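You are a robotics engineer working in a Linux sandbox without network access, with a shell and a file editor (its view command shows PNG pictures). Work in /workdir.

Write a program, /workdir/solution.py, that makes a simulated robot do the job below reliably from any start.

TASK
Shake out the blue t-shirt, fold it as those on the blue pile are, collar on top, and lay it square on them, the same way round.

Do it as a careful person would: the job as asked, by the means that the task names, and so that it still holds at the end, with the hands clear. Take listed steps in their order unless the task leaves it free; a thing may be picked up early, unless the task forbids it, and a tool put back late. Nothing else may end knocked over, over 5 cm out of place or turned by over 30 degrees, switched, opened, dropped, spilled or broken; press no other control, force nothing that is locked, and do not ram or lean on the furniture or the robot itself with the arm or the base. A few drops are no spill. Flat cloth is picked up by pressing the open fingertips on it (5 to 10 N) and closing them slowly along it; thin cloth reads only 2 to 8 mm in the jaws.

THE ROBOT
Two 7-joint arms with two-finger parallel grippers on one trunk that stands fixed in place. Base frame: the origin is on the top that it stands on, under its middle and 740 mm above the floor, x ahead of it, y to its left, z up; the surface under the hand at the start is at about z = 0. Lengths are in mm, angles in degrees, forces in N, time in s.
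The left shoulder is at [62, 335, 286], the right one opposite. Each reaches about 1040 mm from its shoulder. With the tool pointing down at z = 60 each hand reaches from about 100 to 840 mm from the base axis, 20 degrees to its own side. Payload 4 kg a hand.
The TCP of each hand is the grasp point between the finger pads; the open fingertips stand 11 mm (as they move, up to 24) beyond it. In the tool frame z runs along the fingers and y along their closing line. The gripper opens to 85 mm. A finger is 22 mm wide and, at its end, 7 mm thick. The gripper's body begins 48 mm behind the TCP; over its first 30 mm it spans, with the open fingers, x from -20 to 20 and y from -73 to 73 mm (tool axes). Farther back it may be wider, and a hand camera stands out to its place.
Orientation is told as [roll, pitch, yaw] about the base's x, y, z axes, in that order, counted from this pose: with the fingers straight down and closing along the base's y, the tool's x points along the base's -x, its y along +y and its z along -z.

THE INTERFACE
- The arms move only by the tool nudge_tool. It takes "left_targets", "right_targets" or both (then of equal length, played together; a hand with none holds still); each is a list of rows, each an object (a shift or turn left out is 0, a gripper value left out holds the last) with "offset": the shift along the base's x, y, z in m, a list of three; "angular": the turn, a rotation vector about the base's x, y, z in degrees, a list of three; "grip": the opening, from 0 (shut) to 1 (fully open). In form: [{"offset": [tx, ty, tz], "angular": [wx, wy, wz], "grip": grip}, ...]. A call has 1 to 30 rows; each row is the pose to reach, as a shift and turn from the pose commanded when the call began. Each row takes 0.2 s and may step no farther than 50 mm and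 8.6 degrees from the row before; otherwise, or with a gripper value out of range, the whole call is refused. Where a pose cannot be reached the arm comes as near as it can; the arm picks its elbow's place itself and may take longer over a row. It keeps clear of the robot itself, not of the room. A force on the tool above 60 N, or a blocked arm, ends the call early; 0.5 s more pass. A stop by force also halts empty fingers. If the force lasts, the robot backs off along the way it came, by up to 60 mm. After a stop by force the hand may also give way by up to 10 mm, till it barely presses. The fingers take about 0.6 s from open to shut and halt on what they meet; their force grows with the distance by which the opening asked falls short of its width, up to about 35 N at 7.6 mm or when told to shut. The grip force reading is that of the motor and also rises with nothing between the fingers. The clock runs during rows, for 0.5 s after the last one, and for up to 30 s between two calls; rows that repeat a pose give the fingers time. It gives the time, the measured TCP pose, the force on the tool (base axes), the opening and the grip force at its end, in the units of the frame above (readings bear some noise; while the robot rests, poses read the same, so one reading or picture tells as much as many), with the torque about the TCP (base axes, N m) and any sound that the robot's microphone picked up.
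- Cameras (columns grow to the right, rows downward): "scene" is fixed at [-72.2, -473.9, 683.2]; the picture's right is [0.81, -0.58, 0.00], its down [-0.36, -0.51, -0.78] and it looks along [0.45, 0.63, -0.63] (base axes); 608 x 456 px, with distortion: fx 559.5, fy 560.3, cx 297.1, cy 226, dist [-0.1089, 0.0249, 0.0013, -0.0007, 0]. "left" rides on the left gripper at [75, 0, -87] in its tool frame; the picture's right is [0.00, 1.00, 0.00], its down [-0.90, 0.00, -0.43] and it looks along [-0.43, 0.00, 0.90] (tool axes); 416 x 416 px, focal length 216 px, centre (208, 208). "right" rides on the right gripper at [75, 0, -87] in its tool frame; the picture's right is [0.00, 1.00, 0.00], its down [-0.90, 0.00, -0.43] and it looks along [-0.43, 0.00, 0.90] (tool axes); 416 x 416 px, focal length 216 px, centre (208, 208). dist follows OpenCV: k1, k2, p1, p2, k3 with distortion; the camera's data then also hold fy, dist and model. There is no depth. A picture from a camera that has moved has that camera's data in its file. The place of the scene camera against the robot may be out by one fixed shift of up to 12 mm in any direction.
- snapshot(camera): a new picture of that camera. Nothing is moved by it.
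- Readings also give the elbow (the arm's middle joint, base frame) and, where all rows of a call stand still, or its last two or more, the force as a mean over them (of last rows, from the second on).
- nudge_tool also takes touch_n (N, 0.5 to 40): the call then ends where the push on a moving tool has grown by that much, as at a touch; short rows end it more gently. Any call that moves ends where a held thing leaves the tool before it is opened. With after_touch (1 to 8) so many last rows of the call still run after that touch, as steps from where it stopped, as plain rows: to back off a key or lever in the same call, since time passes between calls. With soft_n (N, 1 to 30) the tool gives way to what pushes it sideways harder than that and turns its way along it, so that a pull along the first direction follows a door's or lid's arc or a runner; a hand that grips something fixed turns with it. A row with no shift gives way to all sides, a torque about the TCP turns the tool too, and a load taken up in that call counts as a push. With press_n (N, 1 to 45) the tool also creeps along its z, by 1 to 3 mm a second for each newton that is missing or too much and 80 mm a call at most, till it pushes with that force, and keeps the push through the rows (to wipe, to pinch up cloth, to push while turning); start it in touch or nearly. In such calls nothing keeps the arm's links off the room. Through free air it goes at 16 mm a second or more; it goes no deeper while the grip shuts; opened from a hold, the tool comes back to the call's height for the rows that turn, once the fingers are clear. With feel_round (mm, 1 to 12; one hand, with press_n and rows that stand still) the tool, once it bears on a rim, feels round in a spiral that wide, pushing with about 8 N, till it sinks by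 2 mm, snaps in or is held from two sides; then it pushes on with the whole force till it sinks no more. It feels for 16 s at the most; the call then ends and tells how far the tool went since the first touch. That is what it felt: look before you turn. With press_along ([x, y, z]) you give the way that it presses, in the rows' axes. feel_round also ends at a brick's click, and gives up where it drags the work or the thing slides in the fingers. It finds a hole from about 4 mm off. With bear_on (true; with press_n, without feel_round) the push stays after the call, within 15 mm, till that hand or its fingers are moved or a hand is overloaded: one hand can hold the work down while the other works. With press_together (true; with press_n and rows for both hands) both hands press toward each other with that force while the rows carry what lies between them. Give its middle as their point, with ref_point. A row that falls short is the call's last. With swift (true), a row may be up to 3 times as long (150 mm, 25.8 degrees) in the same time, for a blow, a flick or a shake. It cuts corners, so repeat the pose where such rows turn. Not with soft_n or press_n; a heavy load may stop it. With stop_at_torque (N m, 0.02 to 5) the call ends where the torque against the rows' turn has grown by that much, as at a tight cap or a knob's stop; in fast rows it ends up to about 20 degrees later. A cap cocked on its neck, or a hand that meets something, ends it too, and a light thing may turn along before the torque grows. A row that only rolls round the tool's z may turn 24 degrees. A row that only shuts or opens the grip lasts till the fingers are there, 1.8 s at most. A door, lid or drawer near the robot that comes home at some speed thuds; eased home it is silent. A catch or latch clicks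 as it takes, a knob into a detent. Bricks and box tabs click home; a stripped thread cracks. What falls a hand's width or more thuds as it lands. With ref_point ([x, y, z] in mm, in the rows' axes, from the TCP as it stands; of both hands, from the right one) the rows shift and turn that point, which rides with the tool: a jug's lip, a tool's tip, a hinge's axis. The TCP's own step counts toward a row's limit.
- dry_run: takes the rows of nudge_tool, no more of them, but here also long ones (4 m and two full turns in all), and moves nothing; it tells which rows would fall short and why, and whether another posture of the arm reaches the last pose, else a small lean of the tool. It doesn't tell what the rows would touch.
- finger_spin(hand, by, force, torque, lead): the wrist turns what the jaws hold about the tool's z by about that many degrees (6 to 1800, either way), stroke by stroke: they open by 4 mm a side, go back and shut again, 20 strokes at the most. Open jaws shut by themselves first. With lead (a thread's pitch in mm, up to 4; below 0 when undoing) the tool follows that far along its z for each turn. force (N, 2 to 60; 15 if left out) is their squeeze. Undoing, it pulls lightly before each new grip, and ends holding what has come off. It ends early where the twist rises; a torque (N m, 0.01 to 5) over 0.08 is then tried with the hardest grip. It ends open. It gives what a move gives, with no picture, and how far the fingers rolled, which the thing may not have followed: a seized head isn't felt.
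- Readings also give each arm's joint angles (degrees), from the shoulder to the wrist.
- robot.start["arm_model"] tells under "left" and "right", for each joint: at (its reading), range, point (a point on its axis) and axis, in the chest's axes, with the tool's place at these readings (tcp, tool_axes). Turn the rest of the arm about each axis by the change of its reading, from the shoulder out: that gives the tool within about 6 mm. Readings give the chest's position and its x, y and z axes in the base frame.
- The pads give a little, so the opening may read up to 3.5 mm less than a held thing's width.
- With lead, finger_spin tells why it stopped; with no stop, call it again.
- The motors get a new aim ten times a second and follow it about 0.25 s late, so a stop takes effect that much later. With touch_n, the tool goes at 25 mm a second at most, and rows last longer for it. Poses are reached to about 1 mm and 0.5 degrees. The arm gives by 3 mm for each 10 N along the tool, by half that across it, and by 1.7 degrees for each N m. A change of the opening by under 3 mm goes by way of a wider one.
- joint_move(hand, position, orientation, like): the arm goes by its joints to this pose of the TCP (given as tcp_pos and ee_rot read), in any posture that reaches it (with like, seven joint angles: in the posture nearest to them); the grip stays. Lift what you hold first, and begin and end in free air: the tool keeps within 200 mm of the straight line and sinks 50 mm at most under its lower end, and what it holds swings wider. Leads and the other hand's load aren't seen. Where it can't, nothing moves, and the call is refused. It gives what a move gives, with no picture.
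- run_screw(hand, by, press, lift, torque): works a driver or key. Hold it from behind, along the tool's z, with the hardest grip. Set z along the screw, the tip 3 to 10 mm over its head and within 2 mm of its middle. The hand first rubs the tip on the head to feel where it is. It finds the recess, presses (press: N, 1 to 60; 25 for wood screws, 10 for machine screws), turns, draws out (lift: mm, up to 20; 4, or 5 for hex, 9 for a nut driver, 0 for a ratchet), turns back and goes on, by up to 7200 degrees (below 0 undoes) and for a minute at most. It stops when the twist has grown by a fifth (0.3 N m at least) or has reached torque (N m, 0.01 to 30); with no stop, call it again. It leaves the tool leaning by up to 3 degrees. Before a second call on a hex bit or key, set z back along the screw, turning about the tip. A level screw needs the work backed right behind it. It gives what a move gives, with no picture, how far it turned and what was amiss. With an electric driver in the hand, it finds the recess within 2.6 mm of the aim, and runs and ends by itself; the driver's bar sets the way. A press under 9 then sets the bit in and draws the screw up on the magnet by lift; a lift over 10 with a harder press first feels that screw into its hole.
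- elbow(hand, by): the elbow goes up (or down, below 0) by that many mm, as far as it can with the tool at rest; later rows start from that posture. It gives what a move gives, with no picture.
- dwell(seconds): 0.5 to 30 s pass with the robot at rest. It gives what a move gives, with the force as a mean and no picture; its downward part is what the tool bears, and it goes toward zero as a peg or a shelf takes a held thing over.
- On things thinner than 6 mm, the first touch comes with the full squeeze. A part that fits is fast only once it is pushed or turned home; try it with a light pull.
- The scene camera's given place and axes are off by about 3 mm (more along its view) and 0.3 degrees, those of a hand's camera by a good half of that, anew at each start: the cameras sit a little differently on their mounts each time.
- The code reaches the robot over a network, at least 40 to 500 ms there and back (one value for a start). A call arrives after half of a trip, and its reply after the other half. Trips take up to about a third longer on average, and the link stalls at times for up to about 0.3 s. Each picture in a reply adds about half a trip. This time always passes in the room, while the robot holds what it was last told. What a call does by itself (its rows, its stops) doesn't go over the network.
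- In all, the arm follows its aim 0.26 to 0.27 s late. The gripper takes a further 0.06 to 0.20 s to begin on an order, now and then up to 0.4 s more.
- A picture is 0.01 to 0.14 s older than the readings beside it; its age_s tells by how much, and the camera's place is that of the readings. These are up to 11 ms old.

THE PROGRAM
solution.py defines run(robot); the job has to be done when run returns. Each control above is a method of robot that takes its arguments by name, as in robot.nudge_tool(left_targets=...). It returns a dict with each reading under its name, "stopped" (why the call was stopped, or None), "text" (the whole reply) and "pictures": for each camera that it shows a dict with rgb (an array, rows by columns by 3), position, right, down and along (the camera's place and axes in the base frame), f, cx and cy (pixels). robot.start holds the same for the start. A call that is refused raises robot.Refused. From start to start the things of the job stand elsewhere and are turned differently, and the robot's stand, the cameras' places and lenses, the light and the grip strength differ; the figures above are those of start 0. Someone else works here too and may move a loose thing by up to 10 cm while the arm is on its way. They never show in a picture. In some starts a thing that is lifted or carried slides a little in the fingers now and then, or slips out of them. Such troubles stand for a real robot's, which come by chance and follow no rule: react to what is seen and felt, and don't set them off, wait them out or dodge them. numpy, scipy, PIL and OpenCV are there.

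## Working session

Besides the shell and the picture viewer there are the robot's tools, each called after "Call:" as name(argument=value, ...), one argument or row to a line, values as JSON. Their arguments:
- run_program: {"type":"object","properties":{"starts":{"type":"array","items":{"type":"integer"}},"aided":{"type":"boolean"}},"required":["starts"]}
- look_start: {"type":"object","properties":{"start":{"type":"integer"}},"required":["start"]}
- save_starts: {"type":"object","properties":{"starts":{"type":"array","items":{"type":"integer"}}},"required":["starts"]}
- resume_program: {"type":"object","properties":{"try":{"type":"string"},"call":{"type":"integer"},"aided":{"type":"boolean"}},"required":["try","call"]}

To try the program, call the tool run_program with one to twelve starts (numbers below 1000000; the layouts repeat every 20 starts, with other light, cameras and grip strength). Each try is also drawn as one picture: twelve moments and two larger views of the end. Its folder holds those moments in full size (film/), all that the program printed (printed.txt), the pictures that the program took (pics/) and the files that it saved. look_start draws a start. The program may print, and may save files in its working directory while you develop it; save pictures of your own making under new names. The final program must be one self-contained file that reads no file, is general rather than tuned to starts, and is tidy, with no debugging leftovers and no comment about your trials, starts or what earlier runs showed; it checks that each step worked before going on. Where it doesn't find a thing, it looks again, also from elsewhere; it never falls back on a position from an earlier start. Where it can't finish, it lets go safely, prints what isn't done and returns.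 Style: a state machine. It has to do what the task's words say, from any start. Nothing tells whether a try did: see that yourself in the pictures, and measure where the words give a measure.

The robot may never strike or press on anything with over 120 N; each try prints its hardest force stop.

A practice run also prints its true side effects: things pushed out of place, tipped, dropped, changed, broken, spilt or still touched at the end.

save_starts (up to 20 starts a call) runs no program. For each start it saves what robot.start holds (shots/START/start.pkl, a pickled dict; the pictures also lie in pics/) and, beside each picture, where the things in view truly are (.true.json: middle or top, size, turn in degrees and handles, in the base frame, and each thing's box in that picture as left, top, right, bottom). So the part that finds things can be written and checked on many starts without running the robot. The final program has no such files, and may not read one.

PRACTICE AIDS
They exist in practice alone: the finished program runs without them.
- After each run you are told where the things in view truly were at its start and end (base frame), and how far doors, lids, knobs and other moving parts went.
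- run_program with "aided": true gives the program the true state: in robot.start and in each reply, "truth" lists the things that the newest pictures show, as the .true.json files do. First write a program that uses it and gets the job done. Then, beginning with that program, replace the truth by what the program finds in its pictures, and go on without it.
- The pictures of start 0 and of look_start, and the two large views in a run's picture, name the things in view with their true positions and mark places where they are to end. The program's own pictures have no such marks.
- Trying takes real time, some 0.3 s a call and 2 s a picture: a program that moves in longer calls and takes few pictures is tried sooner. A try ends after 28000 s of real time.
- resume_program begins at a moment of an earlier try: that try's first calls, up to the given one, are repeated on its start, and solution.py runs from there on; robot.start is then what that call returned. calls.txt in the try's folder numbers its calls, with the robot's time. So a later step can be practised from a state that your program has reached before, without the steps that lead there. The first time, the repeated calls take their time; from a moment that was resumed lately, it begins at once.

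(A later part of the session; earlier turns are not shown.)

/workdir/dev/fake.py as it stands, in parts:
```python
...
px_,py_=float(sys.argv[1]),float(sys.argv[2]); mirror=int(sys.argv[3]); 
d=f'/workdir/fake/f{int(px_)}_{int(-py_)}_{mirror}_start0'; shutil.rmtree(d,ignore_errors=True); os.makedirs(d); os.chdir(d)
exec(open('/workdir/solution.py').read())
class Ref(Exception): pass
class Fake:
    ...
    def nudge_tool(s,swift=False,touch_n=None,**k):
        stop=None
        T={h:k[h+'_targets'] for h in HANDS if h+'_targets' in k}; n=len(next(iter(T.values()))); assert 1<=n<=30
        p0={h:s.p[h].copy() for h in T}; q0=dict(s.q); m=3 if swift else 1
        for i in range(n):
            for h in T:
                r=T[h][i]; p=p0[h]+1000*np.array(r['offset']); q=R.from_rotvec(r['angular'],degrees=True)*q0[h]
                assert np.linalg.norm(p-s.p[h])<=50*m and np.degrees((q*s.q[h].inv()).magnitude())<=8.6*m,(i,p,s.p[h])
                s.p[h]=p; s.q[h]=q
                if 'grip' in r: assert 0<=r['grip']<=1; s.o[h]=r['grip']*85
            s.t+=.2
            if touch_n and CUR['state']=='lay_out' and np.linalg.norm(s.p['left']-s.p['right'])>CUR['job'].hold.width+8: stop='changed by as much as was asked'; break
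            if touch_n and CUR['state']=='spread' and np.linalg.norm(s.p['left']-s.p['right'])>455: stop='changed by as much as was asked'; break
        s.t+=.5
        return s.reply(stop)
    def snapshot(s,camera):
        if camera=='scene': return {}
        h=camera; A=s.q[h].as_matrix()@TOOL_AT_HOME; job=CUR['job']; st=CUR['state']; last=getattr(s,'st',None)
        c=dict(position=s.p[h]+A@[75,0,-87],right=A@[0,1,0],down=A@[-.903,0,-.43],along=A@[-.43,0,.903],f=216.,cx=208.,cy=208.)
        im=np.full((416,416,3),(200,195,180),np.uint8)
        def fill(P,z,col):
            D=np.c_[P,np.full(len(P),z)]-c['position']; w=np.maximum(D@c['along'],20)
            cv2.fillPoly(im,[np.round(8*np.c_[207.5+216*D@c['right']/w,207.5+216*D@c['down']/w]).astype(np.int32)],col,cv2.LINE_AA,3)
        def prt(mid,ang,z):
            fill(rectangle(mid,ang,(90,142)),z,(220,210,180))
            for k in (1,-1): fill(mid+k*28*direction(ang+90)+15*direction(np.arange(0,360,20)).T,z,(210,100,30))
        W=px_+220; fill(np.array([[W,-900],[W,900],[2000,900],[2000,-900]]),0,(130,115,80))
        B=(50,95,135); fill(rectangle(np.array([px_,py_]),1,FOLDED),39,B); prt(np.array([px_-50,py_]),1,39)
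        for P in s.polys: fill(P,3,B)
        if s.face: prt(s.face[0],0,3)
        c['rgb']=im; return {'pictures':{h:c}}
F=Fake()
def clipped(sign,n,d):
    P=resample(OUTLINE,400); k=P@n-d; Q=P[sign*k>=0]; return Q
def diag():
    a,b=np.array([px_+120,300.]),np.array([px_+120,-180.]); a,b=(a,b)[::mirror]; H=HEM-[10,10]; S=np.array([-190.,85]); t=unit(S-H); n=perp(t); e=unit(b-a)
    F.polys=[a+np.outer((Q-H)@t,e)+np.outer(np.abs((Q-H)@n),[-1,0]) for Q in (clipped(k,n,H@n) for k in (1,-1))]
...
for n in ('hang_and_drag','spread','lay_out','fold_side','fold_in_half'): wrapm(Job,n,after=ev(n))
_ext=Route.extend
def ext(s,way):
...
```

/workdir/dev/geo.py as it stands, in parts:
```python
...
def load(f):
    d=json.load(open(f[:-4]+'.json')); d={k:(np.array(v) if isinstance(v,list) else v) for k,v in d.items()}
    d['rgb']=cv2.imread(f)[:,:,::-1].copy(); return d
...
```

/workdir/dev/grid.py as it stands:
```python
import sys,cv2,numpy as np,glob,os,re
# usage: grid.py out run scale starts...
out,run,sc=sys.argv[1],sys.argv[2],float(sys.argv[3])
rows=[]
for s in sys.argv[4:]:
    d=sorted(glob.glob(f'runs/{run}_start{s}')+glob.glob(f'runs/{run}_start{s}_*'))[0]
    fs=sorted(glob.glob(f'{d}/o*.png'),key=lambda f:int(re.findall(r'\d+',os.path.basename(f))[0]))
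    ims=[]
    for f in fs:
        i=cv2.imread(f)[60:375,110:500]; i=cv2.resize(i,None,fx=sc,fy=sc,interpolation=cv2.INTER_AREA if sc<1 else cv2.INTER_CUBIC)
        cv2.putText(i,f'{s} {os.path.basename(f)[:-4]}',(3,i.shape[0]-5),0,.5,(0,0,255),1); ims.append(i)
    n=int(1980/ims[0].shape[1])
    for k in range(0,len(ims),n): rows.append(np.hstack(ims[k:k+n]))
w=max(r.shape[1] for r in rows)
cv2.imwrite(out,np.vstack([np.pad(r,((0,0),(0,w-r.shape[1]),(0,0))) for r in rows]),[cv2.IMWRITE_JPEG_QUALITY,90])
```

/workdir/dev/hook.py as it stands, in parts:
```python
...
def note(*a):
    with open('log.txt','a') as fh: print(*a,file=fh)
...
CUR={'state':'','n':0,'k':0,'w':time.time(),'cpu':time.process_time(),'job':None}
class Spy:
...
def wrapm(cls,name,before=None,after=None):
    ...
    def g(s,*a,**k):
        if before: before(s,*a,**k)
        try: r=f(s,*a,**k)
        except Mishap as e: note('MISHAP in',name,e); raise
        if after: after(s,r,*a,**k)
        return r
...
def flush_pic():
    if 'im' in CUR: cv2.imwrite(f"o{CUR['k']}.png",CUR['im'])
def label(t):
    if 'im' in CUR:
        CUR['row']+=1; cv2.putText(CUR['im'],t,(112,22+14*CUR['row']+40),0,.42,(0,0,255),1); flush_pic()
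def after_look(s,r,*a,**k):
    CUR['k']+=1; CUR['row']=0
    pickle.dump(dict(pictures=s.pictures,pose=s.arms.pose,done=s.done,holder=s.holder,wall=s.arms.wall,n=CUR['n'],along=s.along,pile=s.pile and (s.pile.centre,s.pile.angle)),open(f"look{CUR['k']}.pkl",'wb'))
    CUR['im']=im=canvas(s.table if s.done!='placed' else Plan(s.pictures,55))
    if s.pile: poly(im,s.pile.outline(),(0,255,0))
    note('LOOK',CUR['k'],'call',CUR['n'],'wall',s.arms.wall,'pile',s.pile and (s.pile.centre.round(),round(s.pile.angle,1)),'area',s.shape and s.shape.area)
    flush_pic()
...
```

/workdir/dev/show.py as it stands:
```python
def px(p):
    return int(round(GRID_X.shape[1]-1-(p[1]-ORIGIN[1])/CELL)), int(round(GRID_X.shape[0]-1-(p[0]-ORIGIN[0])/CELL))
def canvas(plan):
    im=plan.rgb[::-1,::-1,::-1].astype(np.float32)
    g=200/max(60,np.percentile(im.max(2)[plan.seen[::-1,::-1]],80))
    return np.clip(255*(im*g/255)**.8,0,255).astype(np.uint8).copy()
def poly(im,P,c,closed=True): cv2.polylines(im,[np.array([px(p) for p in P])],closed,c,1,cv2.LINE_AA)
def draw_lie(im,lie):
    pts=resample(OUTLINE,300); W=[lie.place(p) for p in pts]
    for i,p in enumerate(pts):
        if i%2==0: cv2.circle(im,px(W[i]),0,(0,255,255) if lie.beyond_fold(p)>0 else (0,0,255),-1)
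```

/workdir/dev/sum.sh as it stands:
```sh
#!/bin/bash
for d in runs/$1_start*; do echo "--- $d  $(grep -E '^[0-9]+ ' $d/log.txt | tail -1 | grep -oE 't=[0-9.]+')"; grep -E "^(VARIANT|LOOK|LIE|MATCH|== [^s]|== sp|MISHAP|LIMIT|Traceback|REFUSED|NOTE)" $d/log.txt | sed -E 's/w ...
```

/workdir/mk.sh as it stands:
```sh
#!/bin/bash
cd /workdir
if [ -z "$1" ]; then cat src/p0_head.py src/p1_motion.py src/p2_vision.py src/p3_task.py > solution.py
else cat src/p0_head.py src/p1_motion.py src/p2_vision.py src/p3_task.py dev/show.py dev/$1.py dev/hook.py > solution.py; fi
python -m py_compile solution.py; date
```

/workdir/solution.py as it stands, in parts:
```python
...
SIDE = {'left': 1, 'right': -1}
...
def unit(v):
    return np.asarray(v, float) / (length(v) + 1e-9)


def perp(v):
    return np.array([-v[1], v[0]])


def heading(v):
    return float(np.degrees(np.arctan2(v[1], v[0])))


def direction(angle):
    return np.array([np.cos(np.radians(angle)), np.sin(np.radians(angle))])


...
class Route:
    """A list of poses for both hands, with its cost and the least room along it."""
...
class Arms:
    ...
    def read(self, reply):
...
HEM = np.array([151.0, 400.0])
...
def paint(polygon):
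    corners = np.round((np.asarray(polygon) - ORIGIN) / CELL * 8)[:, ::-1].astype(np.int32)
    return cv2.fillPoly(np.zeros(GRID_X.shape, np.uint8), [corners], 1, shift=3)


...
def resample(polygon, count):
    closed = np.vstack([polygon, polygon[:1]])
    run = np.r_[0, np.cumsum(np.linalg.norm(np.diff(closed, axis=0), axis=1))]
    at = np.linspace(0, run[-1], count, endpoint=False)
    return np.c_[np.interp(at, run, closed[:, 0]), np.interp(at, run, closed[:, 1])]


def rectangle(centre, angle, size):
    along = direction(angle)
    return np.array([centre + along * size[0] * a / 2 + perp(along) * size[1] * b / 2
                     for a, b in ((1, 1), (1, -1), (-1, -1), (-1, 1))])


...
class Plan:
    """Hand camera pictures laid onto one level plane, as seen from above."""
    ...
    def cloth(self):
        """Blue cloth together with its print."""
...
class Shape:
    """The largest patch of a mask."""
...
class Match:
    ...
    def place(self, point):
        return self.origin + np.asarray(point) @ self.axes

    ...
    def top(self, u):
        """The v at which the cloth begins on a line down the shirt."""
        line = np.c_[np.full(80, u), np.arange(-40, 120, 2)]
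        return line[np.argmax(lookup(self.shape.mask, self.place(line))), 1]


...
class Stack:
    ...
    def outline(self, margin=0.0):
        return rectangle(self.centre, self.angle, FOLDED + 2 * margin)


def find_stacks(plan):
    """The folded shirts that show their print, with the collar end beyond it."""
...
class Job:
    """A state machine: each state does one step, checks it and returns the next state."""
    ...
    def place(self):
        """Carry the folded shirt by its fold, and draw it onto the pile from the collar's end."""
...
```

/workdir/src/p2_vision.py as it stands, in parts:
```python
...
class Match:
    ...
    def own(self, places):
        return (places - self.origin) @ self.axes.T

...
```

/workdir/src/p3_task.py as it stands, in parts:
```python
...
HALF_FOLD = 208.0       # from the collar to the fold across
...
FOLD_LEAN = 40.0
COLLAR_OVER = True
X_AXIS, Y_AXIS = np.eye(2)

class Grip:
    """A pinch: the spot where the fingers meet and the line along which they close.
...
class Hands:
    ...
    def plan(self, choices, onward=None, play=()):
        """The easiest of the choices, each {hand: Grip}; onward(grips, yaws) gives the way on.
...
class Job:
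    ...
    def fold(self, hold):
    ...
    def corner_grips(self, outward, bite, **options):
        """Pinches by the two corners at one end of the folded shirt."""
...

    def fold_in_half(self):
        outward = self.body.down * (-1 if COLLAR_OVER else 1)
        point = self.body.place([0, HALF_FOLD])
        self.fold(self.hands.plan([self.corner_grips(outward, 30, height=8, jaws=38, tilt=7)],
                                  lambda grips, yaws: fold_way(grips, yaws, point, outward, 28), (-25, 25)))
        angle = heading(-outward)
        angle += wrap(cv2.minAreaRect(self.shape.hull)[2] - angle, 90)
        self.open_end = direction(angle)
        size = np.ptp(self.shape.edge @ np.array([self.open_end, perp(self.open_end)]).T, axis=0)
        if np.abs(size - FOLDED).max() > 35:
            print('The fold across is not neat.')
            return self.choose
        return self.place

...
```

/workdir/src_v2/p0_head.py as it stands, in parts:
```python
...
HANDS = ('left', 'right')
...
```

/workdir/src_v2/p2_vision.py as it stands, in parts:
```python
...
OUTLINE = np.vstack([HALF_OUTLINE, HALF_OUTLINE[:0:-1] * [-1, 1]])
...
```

```bash
cd /workdir && python - <<'EOF'
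p=open('dev/show.py').read(); p=p[:p.index('def draw_lie')]; open('dev/show.py','w').write(p)
p=open('dev/hook.py').read()
a=p.index('def after_look'); 
p=p[:a]+'''def after_pictures(s,r,*a,**k):
    CUR['k']+=1; CUR['row']=0; placed=CUR['state']=='check'
    pickle.dump(dict(pictures=r,pose=s.arms.pose,done='placed' if placed else s.last,state=CUR['state'],holder=s.hands.holder,wall=s.arms.wall,n=CUR['n'],pile=s.pile and (s.pile.centre,s.pile.angle)),open(f"look{CUR['k']}.pkl",'wb'))
    CUR['im']=canvas(Plan(r,58 if placed else 3)); flush_pic()
def after_look(s,r,*a,**k):
    if s.pile: poly(CUR['im'],s.pile.outline(),(0,255,0))
    note('LOOK',CUR['k'],'call',CUR['n'],'wall',s.arms.wall,'pile',s.pile and (s.pile.centre.round(),round(s.pile.angle,1)),'area',s.shape and s.shape.area)
    flush_pic()
def after_check(s,r):
    st=find_stacks(s.top); poly(CUR['im'],s.pile.outline(),(0,255,0)); flush_pic()
    heap=Shape(s.top.cloth()&paint(s.pile.outline(90)))
    over=-min(cv2.pointPolygonTest(s.pile.outline().astype(np.float32),tuple(p),True) for p in heap.edge)
    note('LOOK',CUR['k'],'call',CUR['n'],'CHECK',[((t.centre-s.pile.centre).round().tolist(),round(t.angle-s.pile.angle,1)) for t in st],'over',round(over),s.undone)
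def before_pinch(s,hold):
    note('PINCH cost',round(hold.cost,1),{h:p.round().tolist() for h,p in hold.down.items()})
    if 'im' in CUR:
        for h,g in hold.grips.items():
            d=direction(hold.down[h][5]+90)
            poly(CUR['im'],[g.start-d*g.jaws/2,g.start+d*g.jaws/2],(0,255,255) if h=='left' else (255,0,255),False)
        flush_pic()
def entering(name):
    def f(s,*a,**k):
        CUR['state']=name; note('==',name,*([s.end_hold.end,s.end_hold.lay.angle] if name=='lay_out' else []))
        if name not in('survey','choose'): label(name)
    return f
def shots(*cams):
    def f(s,*a,**k):
        if CUR['state'] in SHOT_STATES:
            for c in cams: s.arms.robot.snapshot(camera=c)
    return f
def after_match(s,r,*a):
    note('MATCH',len(s.rim),round(s.error,1),s.origin.round(),round(heading(s.down),1))
    if 'im' in CUR and s.error<(3.6 if len(s.rim)<50 else 9):
        for p in s.place(s.rim): cv2.circle(CUR['im'],px(p),1,(0,255,255),-1)
        label(f'match {s.error:.1f}')
wrapm(Match,'__init__',after=after_match); wrapm(Job,'pictures',after=after_pictures); wrapm(Job,'check',after=after_check)
wrapm(Job,'look',after=after_look); wrapm(Hands,'pinch',before_pinch)
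wrapm(Hands,'check_hold',after=shots('scene'))
wrapm(Hands,'slip_out',before=shots('left','right'))
def count(s):
    CUR['m']=CUR.get('m',0)+1
    if CUR['m']>MISHAPS: raise SystemExit
wrapm(Job,'recover',count)
for _n in 'prepare survey choose pick_up hang_and_drag take_tail spread lay_out fold_side fold_in_half place check take_back recover'.split(): wrapm(Job,_n,entering(_n))
def run(robot):
    variant()
    job=Job(Spy(robot)); CUR['job']=job
    try:
        if 'resume' in globals(): resume(job)
        job.run()
    except SystemExit: note('LIMIT')
    except Exception:
        note(traceback.format_exc()); raise
'''
p=p.replace("MISHAP in',name,e); raise","MISHAP in',name,e) if not hasattr(e,'n') else 0; e.n=1; raise")
open('dev/hook.py','w').write(p)

p=open('dev/fake.py').read()
p=p.replace("exec(open('/workdir/solution.py').read())","exec(open('/workdir/solution.py').read())\nHALF=np.array([[0,12],[30,10],[51,0],[135,44],[242,120],[185,198],[153,182],HEM]); OUTLINE=np.vstack([HALF,HALF[:0:-1]*[-1,1]])")
p=p.replace("CUR['job'].hold.width","CUR['job'].end_hold.width")
p=p.replace("if s.face: prt(s.face[0],0,3)","if s.face: prt(s.face[0],s.face[1],3)")
p=p.replace("f{int(px_)}_{int(-py_)}_{mirror}_start0","f{int(px_)}_{int(-py_)}_{mirror}_{sys.argv[4]}_start{sys.argv[5]}")
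a=p.index('def diag():'); b=p.index('_ext=Route.extend')
p=p[:a]+'''UP=sys.argv[4]=='up'
def diag():
    a,b=np.array([px_+160,py_+610.]),np.array([px_+160,py_+140.]); a,b=(a,b)[::mirror]; H=HEM-[10,10]; S=np.array([-190.,85]); t=unit(S-H); n=perp(t); e=unit(b-a)
    f=lambda Q:a+np.outer((Q-H)@t,e)+np.outer(np.abs((Q-H)@n),[-1,0])
    F.polys=[f(Q) for Q in (clipped(k,n,H@n) for k in (1,-1))]
    P=f(np.array([[0,150.],[0,140]])); F.face=UP and (P[0],heading(P[1]-P[0])); F.up=UP; F.down=unit(P[0]-P[1])
def flat(Q):
    F.polys=[F.o_+Q@np.array([perp(F.down),F.down])]; F.face=F.up and (F.o_+155*F.down,heading(F.down))
def laid(job):
    E=job.end_hold; L=E.lay; line=E.spots['left']-E.spots['right']
    s0=np.sign(line@perp(F.down))*(-1 if F.up else 1)
    F.down=L.ahead*(1 if E.end=='hem' else -1); F.o_=L.tail-(0 if E.end=='hem' else 400*F.down)
    F.up=np.sign(direction(L.angle)@perp(F.down))!=s0
    Q=resample(OUTLINE,400); Q[:,0]=np.clip(Q[:,0],-SLV,SLV); flat(Q)
    if E.end=='shoulders': F.polys[0]+=np.random.default_rng(1).normal(size=2)*3; job.flat_lays=-5*(job.flat_lays==0)
    else: job.flat_lays=1
SLV=float(sys.argv[6]) if len(sys.argv)>6 else 242
diag()
def ev(name):
    def f(job,r,*a):
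        if name=='hang_and_drag':
            p=job.arms.pose[job.hands.holder][:2]; k=SIDE[job.hands.holder]; F.face=False
            F.polys=[p+np.array([[0,0],[60,-200*k],[40,-400*k],[0,-450*k],[-50,-380*k],[-50,-200*k]])]
        if name=='spread': diag()
        if name=='lay_out': laid(job)
        if name=='slip_out':
            job=CUR['job']; st=CUR['state']
            if st=='fold_side':
                Q=resample(OUTLINE,400); Q[:,0]=np.clip(Q[:,0],-SLV,SLV)
                for k in (1,-1)[:len(job.folded)+1]: Q[:,0]=k*np.minimum(k*Q[:,0],91)
                flat(Q)
            if st=='fold_in_half': F.polys=[rectangle(F.o_+[310 if COLLAR_OVER else 105,0],0,(210,178))]
            if st=='place': F.polys=[]
    return f
for n in ('hang_and_drag','spread','lay_out'): wrapm(Job,n,after=ev(n))
wrapm(Hands,'slip_out',after=ev('slip_out'))
'''+p[b:]
open('dev/fake.py','w').write(p)
EOF
cat > dev/v3.py <<'EOF'

LIMIT=480; MISHAPS=4
SHOT_STATES=('fold_side','fold_in_half','place')
def variant():
    global COLLAR_OVER
    COLLAR_OVER=K%2==0
    note('VARIANT',K,COLLAR_OVER,time.ctime())
EOF
cat > dev/fakes.sh <<'EOF'
#!/bin/bash
cd /workdir; rm -rf fake; 
for px in 305 355 405; do for py in -265 -365; do echo $px $py 1 up 0 242; echo $px $py -1 up 1 190; done; done | xargs -P2 -L1 python dev/fake.py > /tmp/fake.out 2>&1
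for d in fake/*; do echo "$d: $(grep -E '^(== [^sc]|== sp|MISHAP|Trace|   tight|PINCH)' $d/log.txt | sed -E 's/== //; s/PINCH cost ([0-9.]+).*/(\1)/; s/(tight -?[0-9]+).*/\1/' | tr '\n' ' ' | cut -c1-420)"; done; sort /tmp/fake.out | uniq -c
EOF
chmod +x dev/fakes.sh; ./mk.sh v3; time dev/fakes.sh
```

```text
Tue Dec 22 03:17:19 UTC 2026
fake/f305_265_-1_up_start1: prepare lay_out shoulders 0 (3.1) lay_out hem 90 (4.6) fold_side (9.7) fold_side (9.2) fold_in_half (54.3) place (27.6) 
fake/f305_265_1_up_start0: prepare lay_out shoulders 180 (7.9) lay_out hem 90 (9.4) fold_side (14.5) fold_side (11.8) fold_in_half MISHAP in fold_in_half the arms have no room for the fold recover pick_up (0.2) hang_and_drag take_tail (0.4) hang_and_drag take_tail (0.2) spread lay_out shoulders 180 (7.9) lay_out hem 90 (9.4) fold_side (14.5) fold_side (11.8) fold_in_half MISHAP in fold_in_half the arms have no room for the fold recover pick_up
fake/f305_365_-1_up_start1: prepare lay_out shoulders 0 (2.6) lay_out hem 90 (3.4) fold_side (9.7) fold_side (9.9) fold_in_half (50.4) place (24.0) 
fake/f305_365_1_up_start0: prepare lay_out shoulders 180 (3.2) lay_out hem 90 (7.2) fold_side (12.6) fold_side (11.5) fold_in_half MISHAP in fold_in_half the arms have no room for the fold recover lay_out shoulders 90 (52.2)    tight 6 fold_side (12.0) fold_side (11.5) fold_in_half MISHAP in fold_in_half the arms have no room for the fold recover lay_out shoulders 90 (52.2)    tight 6 lay_out hem 90 (21.4) fold_side (12.6) fold_side (11.5) fol
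fake/f355_265_-1_up_start1: prepare lay_out shoulders 0 (3.5) lay_out hem 90 (4.2) fold_side (8.4) fold_side (8.0) fold_in_half (44.7) place (24.3) 
fake/f355_265_1_up_start0: prepare lay_out shoulders 180 (10.8) lay_out hem 90 (6.6) fold_side (8.7) fold_side (10.7) fold_in_half MISHAP in fold_in_half the arms have no room for the fold recover pick_up (0.7) hang_and_drag take_tail (0.2) hang_and_drag take_tail (0.2) spread lay_out shoulders 180 (10.8) lay_out hem 90 (6.6) fold_side (8.7) fold_side (10.7) fold_in_half MISHAP in fold_in_half the arms have no room for the fold recover pick_up
fake/f355_365_-1_up_start1: prepare lay_out shoulders 0 (3.9) lay_out hem 90 (3.1) fold_side (7.1) fold_side (7.2) fold_in_half (47.2) place (23.5) 
fake/f355_365_1_up_start0: prepare lay_out shoulders 180 (5.3) lay_out hem 90 (5.7) fold_side (8.4) fold_side (9.0) fold_in_half MISHAP in fold_in_half the arms have no room for the fold recover lay_out shoulders 90 (36.0) fold_side (8.2) fold_side (9.1) fold_in_half MISHAP in fold_in_half the arms have no room for the fold recover lay_out shoulders 90 (36.0) lay_out hem 90 (21.4) fold_side (8.4) fold_side (9.0) fold_in_half MISHAP in fold_in_
fake/f405_265_-1_up_start1: prepare lay_out shoulders 0 (3.4) lay_out hem 90 (0.9) fold_side (4.5) fold_side (4.2) fold_in_half (24.7) place (23.3) 
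fake/f405_265_1_up_start0: prepare lay_out shoulders 180 (9.0) lay_out hem 90 (4.3) fold_side (4.7) fold_side (4.4) fold_in_half (83.0) place (23.7) 
fake/f405_365_-1_up_start1: prepare lay_out shoulders 0 (4.8) lay_out hem 90 (0.9) fold_side (4.0) fold_side (3.8) fold_in_half (23.8) place (23.7) 
fake/f405_365_1_up_start0: prepare lay_out shoulders 180 (6.1) lay_out hem 90 (3.3) fold_side (3.9) fold_side (4.4) fold_in_half MISHAP in fold_in_half the arms have no room for the fold recover lay_out shoulders 90 (22.2) fold_side (3.8) fold_side (4.4) fold_in_half MISHAP in fold_in_half the arms have no room for the fold recover lay_out shoulders 90 (22.2) lay_out hem 90 (1.2) fold_side (3.9) fold_side (4.4) fold_in_half MISHAP in fold_in_h
      7 The folded shirt lies square on the pile.
     21 fold_in_half: the arms have no room for the fold
real	2m3.560s
user	3m46.467s
sys	0m12.152s
```

```bash
cd /workdir && python - <<'EOF'
p=open('src/p3_task.py').read()
p=p.replace("COLLAR_OVER = True\n","")
p=p.replace('''        outward = self.body.down * (-1 if COLLAR_OVER else 1)
        point = self.body.place([0, HALF_FOLD])
        self.fold(self.hands.plan([self.corner_grips(outward, 30, height=8, jaws=38, tilt=7)],
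''','''        """Fold the hem over to the collar."""
        outward, point = self.body.down, self.body.place([0, HALF_FOLD])
        self.fold(self.hands.plan([self.hem_grips()],
''')
p=p.replace('''    def fold_in_half(self):''','''    def hem_grips(self):
        return self.corner_grips(self.body.down, 30, height=8, jaws=38, tilt=7)

    def fold_in_half(self):''')
open('src/p3_task.py','w').write(p)
p=open('dev/fake.py').read().replace("310 if COLLAR_OVER else 105","105"); open('dev/fake.py','w').write(p)
EOF
cat > dev/v3.py <<'EOF'

LIMIT=460; MISHAPS=4
SHOT_STATES=('fold_side','fold_in_half','place')
def across_grips(self):
    b=self.body; own=b.own(self.shape.edge); g={}
    for h in HANDS:
        k=SIDE[h]; v=own[np.abs(own[:,0]-k*65)<12][:,1].max()-15
        u=(k*own[np.abs(own[:,1]-v)<12][:,0]).max()-22
        g[h]=Grip(b.place([k*u,v]),k*b.across,True,height=8,jaws=32,tilt=10)
    return g
def variant():
    if K%2: Job.hem_grips=across_grips
    note('VARIANT',K,'across' if K%2 else 'along',time.ctime())
EOF
./mk.sh v3; rm -rf fake; (python dev/fake.py 305 -265 1 down 1 200 & python dev/fake.py 405 -365 1 down 0 200; wait); for d in fake/*; do grep -E "^(==|PINCH|MISHAP|LOOK.*CHECK)" $d/log.txt | tail -8; done; grep -h "^VARIANT" -r runs/006*/log.txt | head -1; for s in 0 1 2 3 4 5 6 7 8 9 10 11 12 13 14 15 16 17 18 19; do python - <<EOF
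import json,glob
t=json.load(open(glob.glob('shots/$s/pics/*scene.true.json')[0]))
t=t if isinstance(t,list) else t.get('things',t)
print($s,[(x['name'],[round(a) for a in x.get('middle',x.get('top',[]))]) for x in t if 'shirt' in x['name']])
EOF
done
```

```text
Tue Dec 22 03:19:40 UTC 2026
The folded shirt lies square on the pile.
The folded shirt lies square on the pile.
== fold_side
PINCH cost 9.5 {'right': [178.0, -101.0, 4.0, 7.0, -0.0, -0.0], 'left': [464.0, -54.0, 4.0, -14.0, 0.0, -0.0]}
== fold_in_half
PINCH cost 18.9 {'left': [461.0, 172.0, 8.0, -14.0, 10.0, -0.0], 'right': [461.0, 2.0, 8.0, -14.0, -10.0, -0.0]}
== place
PINCH cost 27.6 {'left': [276.0, 156.0, 16.0, 7.0, 14.0, 90.0], 'right': [276.0, 20.0, 16.0, 7.0, -35.0, -90.0]}
== check
LOOK 7 call 71 CHECK [([-0.0, -1.0], -0.0)] over -1 None
== fold_side
PINCH cost 3.9 {'right': [248.0, -159.0, 4.0, 7.0, -0.0, -0.0], 'left': [533.0, -111.0, 4.0, -7.0, 0.0, -0.0]}
== fold_in_half
PINCH cost 24.3 {'left': [535.0, 102.0, 8.0, -11.0, 38.0, 115.0], 'right': [535.0, -42.0, 8.0, 1.0, 13.0, -65.0]}
== place
PINCH cost 23.7 {'left': [346.0, 98.0, 16.0, 7.0, 21.0, 90.0], 'right': [346.0, -38.0, 16.0, 7.0, -28.0, -90.0]}
== check
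LOOK 7 call 71 CHECK [([-4.0, 2.0], -0.3)] over 2 None
VARIANT 34 30 8 [  0. -85.] 1
0 [('blue t-shirt', []), ('folded blue t-shirt', []), ('folded blue t-shirt', [])]
1 [('blue t-shirt', []), ('folded blue t-shirt', []), ('folded blue t-shirt', [])]
2 [('blue t-shirt', []), ('folded blue t-shirt', []), ('folded blue t-shirt', [])]
3 [('blue t-shirt', []), ('folded blue t-shirt', []), ('folded blue t-shirt', [])]
4 [('blue t-shirt', []), ('folded blue t-shirt', []), ('folded blue t-shirt', [])]
5 [('blue t-shirt', []), ('folded blue t-shirt', []), ('folded blue t-shirt', [])]
6 [('blue t-shirt', []), ('folded blue t-shirt', []), ('folded blue t-shirt', [])]
7 [('blue t-shirt', []), ('folded blue t-shirt', []), ('folded blue t-shirt', [])]
8 [('blue t-shirt', []), ('folded blue t-shirt', []), ('folded blue t-shirt', [])]
9 [('blue t-shirt', []), ('folded blue t-shirt', []), ('folded blue t-shirt', [])]
10 [('blue t-shirt', []), ('folded blue t-shirt', []), ('folded blue t-shirt', [])]
11 [('blue t-shirt', []), ('folded blue t-shirt', []), ('folded blue t-shirt', [])]
12 [('blue t-shirt', []), ('folded blue t-shirt', []), ('folded blue t-shirt', [])]
13 [('blue t-shirt', []), ('folded blue t-shirt', []), ('folded blue t-shirt', [])]
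14 [('blue t-shirt', []), ('folded blue t-shirt', []), ('folded blue t-shirt', [])]
15 [('blue t-shirt', []), ('folded blue t-shirt', []), ('folded blue t-shirt', [])]
16 [('blue t-shirt', []), ('folded blue t-shirt', []), ('folded blue t-shirt', [])]
17 [('blue t-shirt', []), ('folded blue t-shirt', []), ('folded blue t-shirt', [])]
18 [('blue t-shirt', []), ('folded blue t-shirt', []), ('folded blue t-shirt', [])]
19 [('blue t-shirt', []), ('folded blue t-shirt', []), ('folded blue t-shirt', [])]
```

```bash
cd /workdir && sed -i 's/return self.corner_grips(self.body.down, 30, height=8, jaws=38, tilt=7)/return self.corner_grips(self.body.down, 30, height=8, jaws=38)/' src/p3_task.py && ./mk.sh v3
```

```text
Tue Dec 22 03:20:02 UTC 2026
```

Call:
run_program(
  starts=[41,42,43,44,47,49],
)

```text
start 41: the program ran to its end; ended at 463 s after 175 calls; force stops 0; side effects: none; picture: runs/010_start41/film.png
truly, at the start (base frame, mm): blue t-shirt middle [180.0, 74.0, 22.0]; folded blue t-shirt middle [405.0, -265.0, 31.0], turned -89.0 degrees; folded blue t-shirt middle [415.0, -260.0, 10.0], turned -91.0 degrees
truly, at the end (base frame, mm): blue t-shirt middle [484.0, 133.0, 10.0]
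take_tail: the right hand has no cloth
fold_in_half: the left hand fell short by 29 mm

start 42: the program ran to its end; ended at 461 s after 164 calls; force stops 0; side effects: child tee is still touched; picture: runs/010_start42/film.png
truly, at the start (base frame, mm): blue t-shirt middle [153.0, 86.0, 22.0]; folded blue t-shirt middle [405.0, -265.0, 31.0], turned -89.0 degrees; folded blue t-shirt middle [415.0, -260.0, 10.0], turned -91.0 degrees
truly, at the end (base frame, mm): blue t-shirt middle [415.0, 94.0, 239.0]; folded blue t-shirt middle [405.0, -265.0, 31.0], turned -89.0 degrees

start 43: the program ran to its end; ended at 462 s after 155 calls; force stops 0; side effects: none; picture: runs/010_start43/film.png
truly, at the start (base frame, mm): blue t-shirt middle [165.0, -37.0, 22.0]; folded blue t-shirt middle [405.0, -365.0, 31.0], turned -89.0 degrees; folded blue t-shirt middle [415.0, -360.0, 10.0], turned -91.0 degrees
truly, at the end (base frame, mm): blue t-shirt middle [338.0, 31.0, 6.0]

start 44: the program ran to its end; ended at 460 s after 165 calls; force stops 0; side effects: child tee is still touched; picture: runs/010_start44/film.png
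truly, at the start (base frame, mm): blue t-shirt middle [204.0, 63.0, 22.0]; folded blue t-shirt middle [405.0, -365.0, 31.0], turned -89.0 degrees; folded blue t-shirt middle [415.0, -360.0, 10.0], turned -91.0 degrees
truly, at the end (base frame, mm): blue t-shirt middle [387.0, 44.0, 313.0]
spread: stopped in row 8 (left hand): the held thing left the tool; the commanded pose is now the measured one
spread: the left hand has no cloth

start 47: the program ran to its end; ended at 384 s after 169 calls; force stops 0; side effects: child tee is still touched; picture: runs/010_start47/film.png
truly, at the start (base frame, mm): blue t-shirt middle [125.0, 134.0, 22.0]; folded blue t-shirt middle [305.0, -265.0, 31.0], turned -89.0 degrees; folded blue t-shirt middle [315.0, -261.0, 10.0], turned -91.0 degrees
truly, at the end (base frame, mm): blue t-shirt middle [328.0, 310.0, 184.0]; yellow napkin middle [220.0, 698.0, 14.0]
To be done again: the shirt does not lie square on the pile.
hang_and_drag: the right hand fell short by 242 mm
hang_and_drag: the right hand fell short by 228 mm
hang_and_drag: the right hand fell short by 228 mm
hang_and_drag: the right hand fell short by 293 mm
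hang_and_drag: the right hand fell short by 150 mm

start 49: the program ran to its end; ended at 463 s after 161 calls; force stops 0; side effects: child tee is still touched; picture: runs/010_start49/film.png
truly, at the start (base frame, mm): blue t-shirt middle [44.0, 134.0, 22.0]; folded blue t-shirt middle [305.0, -265.0, 31.0], turned -89.0 degrees; folded blue t-shirt middle [315.0, -261.0, 10.0], turned -91.0 degrees; yellow napkin middle [220.0, 698.0, 14.0]
truly, at the end (base frame, mm): blue t-shirt middle [313.0, -125.0, 336.0]; folded blue t-shirt middle [305.0, -265.0, 31.0], turned -89.0 degrees; folded blue t-shirt middle [315.0, -261.0, 10.0], turned -91.0 degrees; yellow plug middle [171.0, -628.0, 6.0], turned 179.0 degrees; tape player middle [318.0, -780.0, 38.0], turned -90.0 degrees
```

```bash
cd /workdir; sed -i 's/(VARIANT|LOOK|LIE|MATCH|== \[^s\]|== sp|/(VARIANT|LOOK|MATCH|== [^sc]|== sp|== check|/' dev/sum.sh; dev/sum.sh 010 | sed -E 's/MATCH 81 [1-9][0-9]\.[0-9][^|]*\|//; s/→hang_and_drag\|→take_tail/→drag/g' | cut -c1-200; python dev/grid.py /tmp/a.jpg 010 0.56 41 42 43; python dev/grid.py /tmp/b.jpg 010 0.56 44 47 49
```

```text
--- runs/010_start41  t=458.9
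VARIANT 41 across Tue Dec 22 03:21:49 2026|→prepare
L1 c 5 a 21732.0|→pick_up|→drag
L2 c 12 a 50712.0|MISHAP in check_hold the right hand has no cloth|→recover|→drag
L3 c 23 a 52140.0|→spread
L4 c 34 a 67492.0|MATCH 35 5.0 [599.  63.] 176.2|→spread
L5 c 45 a 108904.0|MATCH 81 7.1 [195. 190.] -8.7|→lay_out hem 90
L6 c 56 a 111384.0|MATCH 81 6.8 [147. 115.] -3.6|→lay_out shoulders 90
L7 c 67 a 119040.0|MATCH 81 5.8 [154.  71.] -0.1|→lay_out hem 90
L8 c 78 a 108076.0|MATCH 81 8.2 [198.  54.] 5.5|→lay_out shoulders 90
L9 c 89 a 120616.0|MATCH 81 5.6 [155.  93.] 1.9|→lay_out hem 90
L10 c 100 a 120324.0|MATCH 81 3.1 [144.  66.] 2.5|→fold_side
L11 c 111 a 92472.0|MATCH 76 3.5 [147.  58.] 3.6|→fold_side
L12 c 122 a 65984.0|MATCH 71 4.4 [146.  66.] 2.5|→fold_in_half|MISHAP in fold_in_half the left hand fell short by 29 mm|→recover
L13 c 139 a 31088.0|→pick_up|→drag
L14 c 146 a 34916.0|→drag
L15 c 155 a 47388.0|→spread
L16 c 166 a 54996.0|→spread|LIMIT|
--- runs/010_start42  t=459.9
VARIANT 42 along Tue Dec 22 03:22:45 2026|→prepare
L1 c 3 a 22580.0|→pick_up|→drag
L2 c 10 a 45860.0|→drag
L3 c 19 a 38588.0|→spread
L4 c 30 a 82044.0|MATCH 35 6.2 [571. 192.] 176.0|→pick_up|→drag
L5 c 37 a 45772.0|→drag
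L6 c 46 a 30316.0|→spread
L7 c 57 a 57536.0|MATCH 35 4.7 [574. 190.] 174.9|→spread
L8 c 68 a 97308.0|MATCH 35 4.0 [442. 284.] -116.5|→pick_up|→drag
L9 c 75 a 46832.0|→drag
L10 c 84 a 46724.0|→spread
L11 c 95 a 71452.0|MATCH 35 2.2 [430. 284.] -46.2|→lay_out shoulders 90
L12 c 106 a 102536.0|MATCH 35 4.7 [177.  80.] -11.1|→pick_up|→drag
L13 c 113 a 43840.0|→drag
L14 c 122 a 54040.0|→spread
L15 c 133 a 57544.0|MATCH 35 6.4 [430. -36.] 80.3|→spread
L16 c 144 a 112324.0|MATCH 81 8.1 [671.  96.] 178.8|→lay_out hem 0
L17 c 158 a 121692.0|MATCH 81 3.6 [ 379. -106.] 92.0|→lay_out shoulders 90|LIMIT|
--- runs/010_start43  t=458.3
VARIANT 43 across Tue Dec 22 03:21:48 2026|→prepare
L1 c 5 a 17772.0|→pick_up|→drag
L2 c 12 a 33196.0|→drag
L3 c 21 a 46816.0|→spread
L4 c 32 a 73500.0|MATCH 35 3.2 [389. 185.] -39.9|→lay_out shoulders 90
L5 c 43 a 105184.0|MATCH 81 9.1 [128.  -6.] -0.5|MATCH 35 4.4 [ 309. -157.] 93.2|→pick_up|→drag
L6 c 50 a 46856.0|→drag
L7 c 61 a 48144.0|→spread
L8 c 72 a 81648.0|MATCH 35 1.9 [362. 199.] -38.6|→lay_out shoulders 0
L9 c 83 a 113468.0|MATCH 81 8.0 [370. 225.] -90.0|→lay_out hem 90
L10 c 95 a 102336.0|MATCH 81 9.8 [193.   4.] 3.7|MATCH 35 3.9 [ 237. -121.] 34.9|→pick_up|→drag
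L11 c 102 a 53472.0|→drag
L12 c 111 a 50324.0|→spread
L13 c 122 a 75524.0|MATCH 35 3.5 [398. -55.] 45.4|→lay_out shoulders 90
L14 c 133 a 112740.0|MATCH 81 8.4 [139.  41.] -1.7|→lay_out hem 0
L15 c 145 a 120212.0|MATCH 81 4.6 [ 374. -167.] 90.0|→lay_out shoulders 90|LIMIT|
--- runs/010_start44  t=459.4
VARIANT 44 along Tue Dec 22 03:22:42 2026|→prepare
L1 c 5 a 18456.0|→pick_up|→drag
L2 c 12 a 38392.0|→drag
L3 c 21 a 41884.0|→spread
L4 c 32 a 23724.0|→spread
L5 c 43 a 16976.0|→pick_up|→drag
L6 c 50 a 27568.0|→drag
L7 c 59 a 38624.0|→drag
L8 c 70 a 41292.0|→spread
L9 c 83 a 49716.0|→spread|MISHAP in spread stopped in row 8 (left hand): the held thing left the tool;|→recover|→drag
L10 c 95 a 35424.0|→spread|MISHAP in check_hold the left hand has no cloth|→recover|→drag
L11 c 108 a 32460.0|→spread
L12 c 119 a 62528.0|MATCH 35 3.8 [418. -85.] 58.6|→spread
L13 c 131 a 74844.0|MATCH 35 3.3 [555.  72.] 176.5|→spread
L14 c 144 a 55692.0|MATCH 35 4.7 [576. 121.] -156.4|→pick_up|→drag
L15 c 151 a 32724.0|→drag
L16 c 160 a 45296.0|→spread|LIMIT|
--- runs/010_start47  t=383.7
VARIANT 47 across Tue Dec 22 03:21:49 2026|→prepare
L1 c 3 a 22220.0|→pick_up|→drag
L2 c 10 a 45008.0|→drag
L3 c 19 a 42860.0|→spread
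L4 c 30 a 68740.0|MATCH 35 4.0 [487. 211.] -178.2|→spread
L5 c 41 a 83340.0|MATCH 35 1.3 [333. -17.] 50.5|→lay_out shoulders 90
L6 c 52 a 121720.0|MATCH 81 4.3 [ 62. 101.] -2.4|→lay_out hem 90
L7 c 63 a 118276.0|MATCH 81 5.8 [ 91. 110.] -1.9|→lay_out shoulders 90
L8 c 74 a 127124.0|MATCH 81 4.3 [81. 95.] -1.6|→fold_side
L9 c 86 a 98292.0|MATCH 76 3.6 [83. 87.] -0.6|→fold_side|REFUSED joint_move it found no way there; nothing moved
L10 c 98 a 75536.0|MATCH 71 5.1 [81. 86.] -0.1|→fold_in_half|REFUSED joint_move it found no way there; nothing moved
L11 c 112 a 32480.0|→place|→check|REFUSED joint_move it found no way there; nothing moved
L12 c 127 CHECK [([-28.0, 1.0], 2.0)] over 18 the shirt does not lie square on the pile|→take_back|→hang_and_drag|MISHAP in hang_and_drag the right hand fell short by 242 mm|→recover|→hang_and_drag|MI
L13 c 149 a 14116.0|→pick_up|→drag
L14 c 156 a 44368.0|→hang_and_drag|MISHAP in hang_and_drag the right hand fell short by 293 mm|→recover|→hang_and_drag|MISHAP in hang_and_drag the right hand fell short by 150 mm|→recover|LIMIT|
--- runs/010_start49  t=459.8
VARIANT 49 across Tue Dec 22 03:23:47 2026|→prepare
L1 c 5 a 5624.0
L2 c 8 a 16828.0|→pick_up|→drag
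L3 c 15 a 47744.0|→drag
L4 c 24 a 47308.0|→spread
L5 c 35 a 58568.0|MATCH 35 3.6 [309. 109.] -9.6|→spread
L6 c 46 a 105000.0|MATCH 81 9.5 [127. 145.] -3.2|MATCH 35 1.7 [130. 136.] 1.5|→lay_out shoulders 180
L7 c 58 a 109528.0|MATCH 35 4.3 [329. -71.] 105.2|→pick_up|→drag
L8 c 65 a 45832.0|→drag
L9 c 74 a 38704.0|→spread
L10 c 85 a 94132.0|MATCH 35 4.1 [491. 163.] -178.5|→spread
L11 c 96 a 66184.0|MATCH 35 4.2 [415. 322.] -99.0|→spread
L12 c 108 a 86196.0|MATCH 35 3.7 [511.  67.] 174.3|→pick_up|→drag
L13 c 115 a 33368.0|→drag
L14 c 124 a 27872.0|→spread
L15 c 135 a 99704.0|MATCH 35 4.5 [489. 169.] -178.5|→spread
L16 c 146 a 83904.0|MATCH 35 4.2 [425. 312.] -107.7|→spread
L17 c 157 a 99700.0|MATCH 35 4.4 [497.  57.] 179.1|→pick_up|→hang_and_drag|LIMIT|
```

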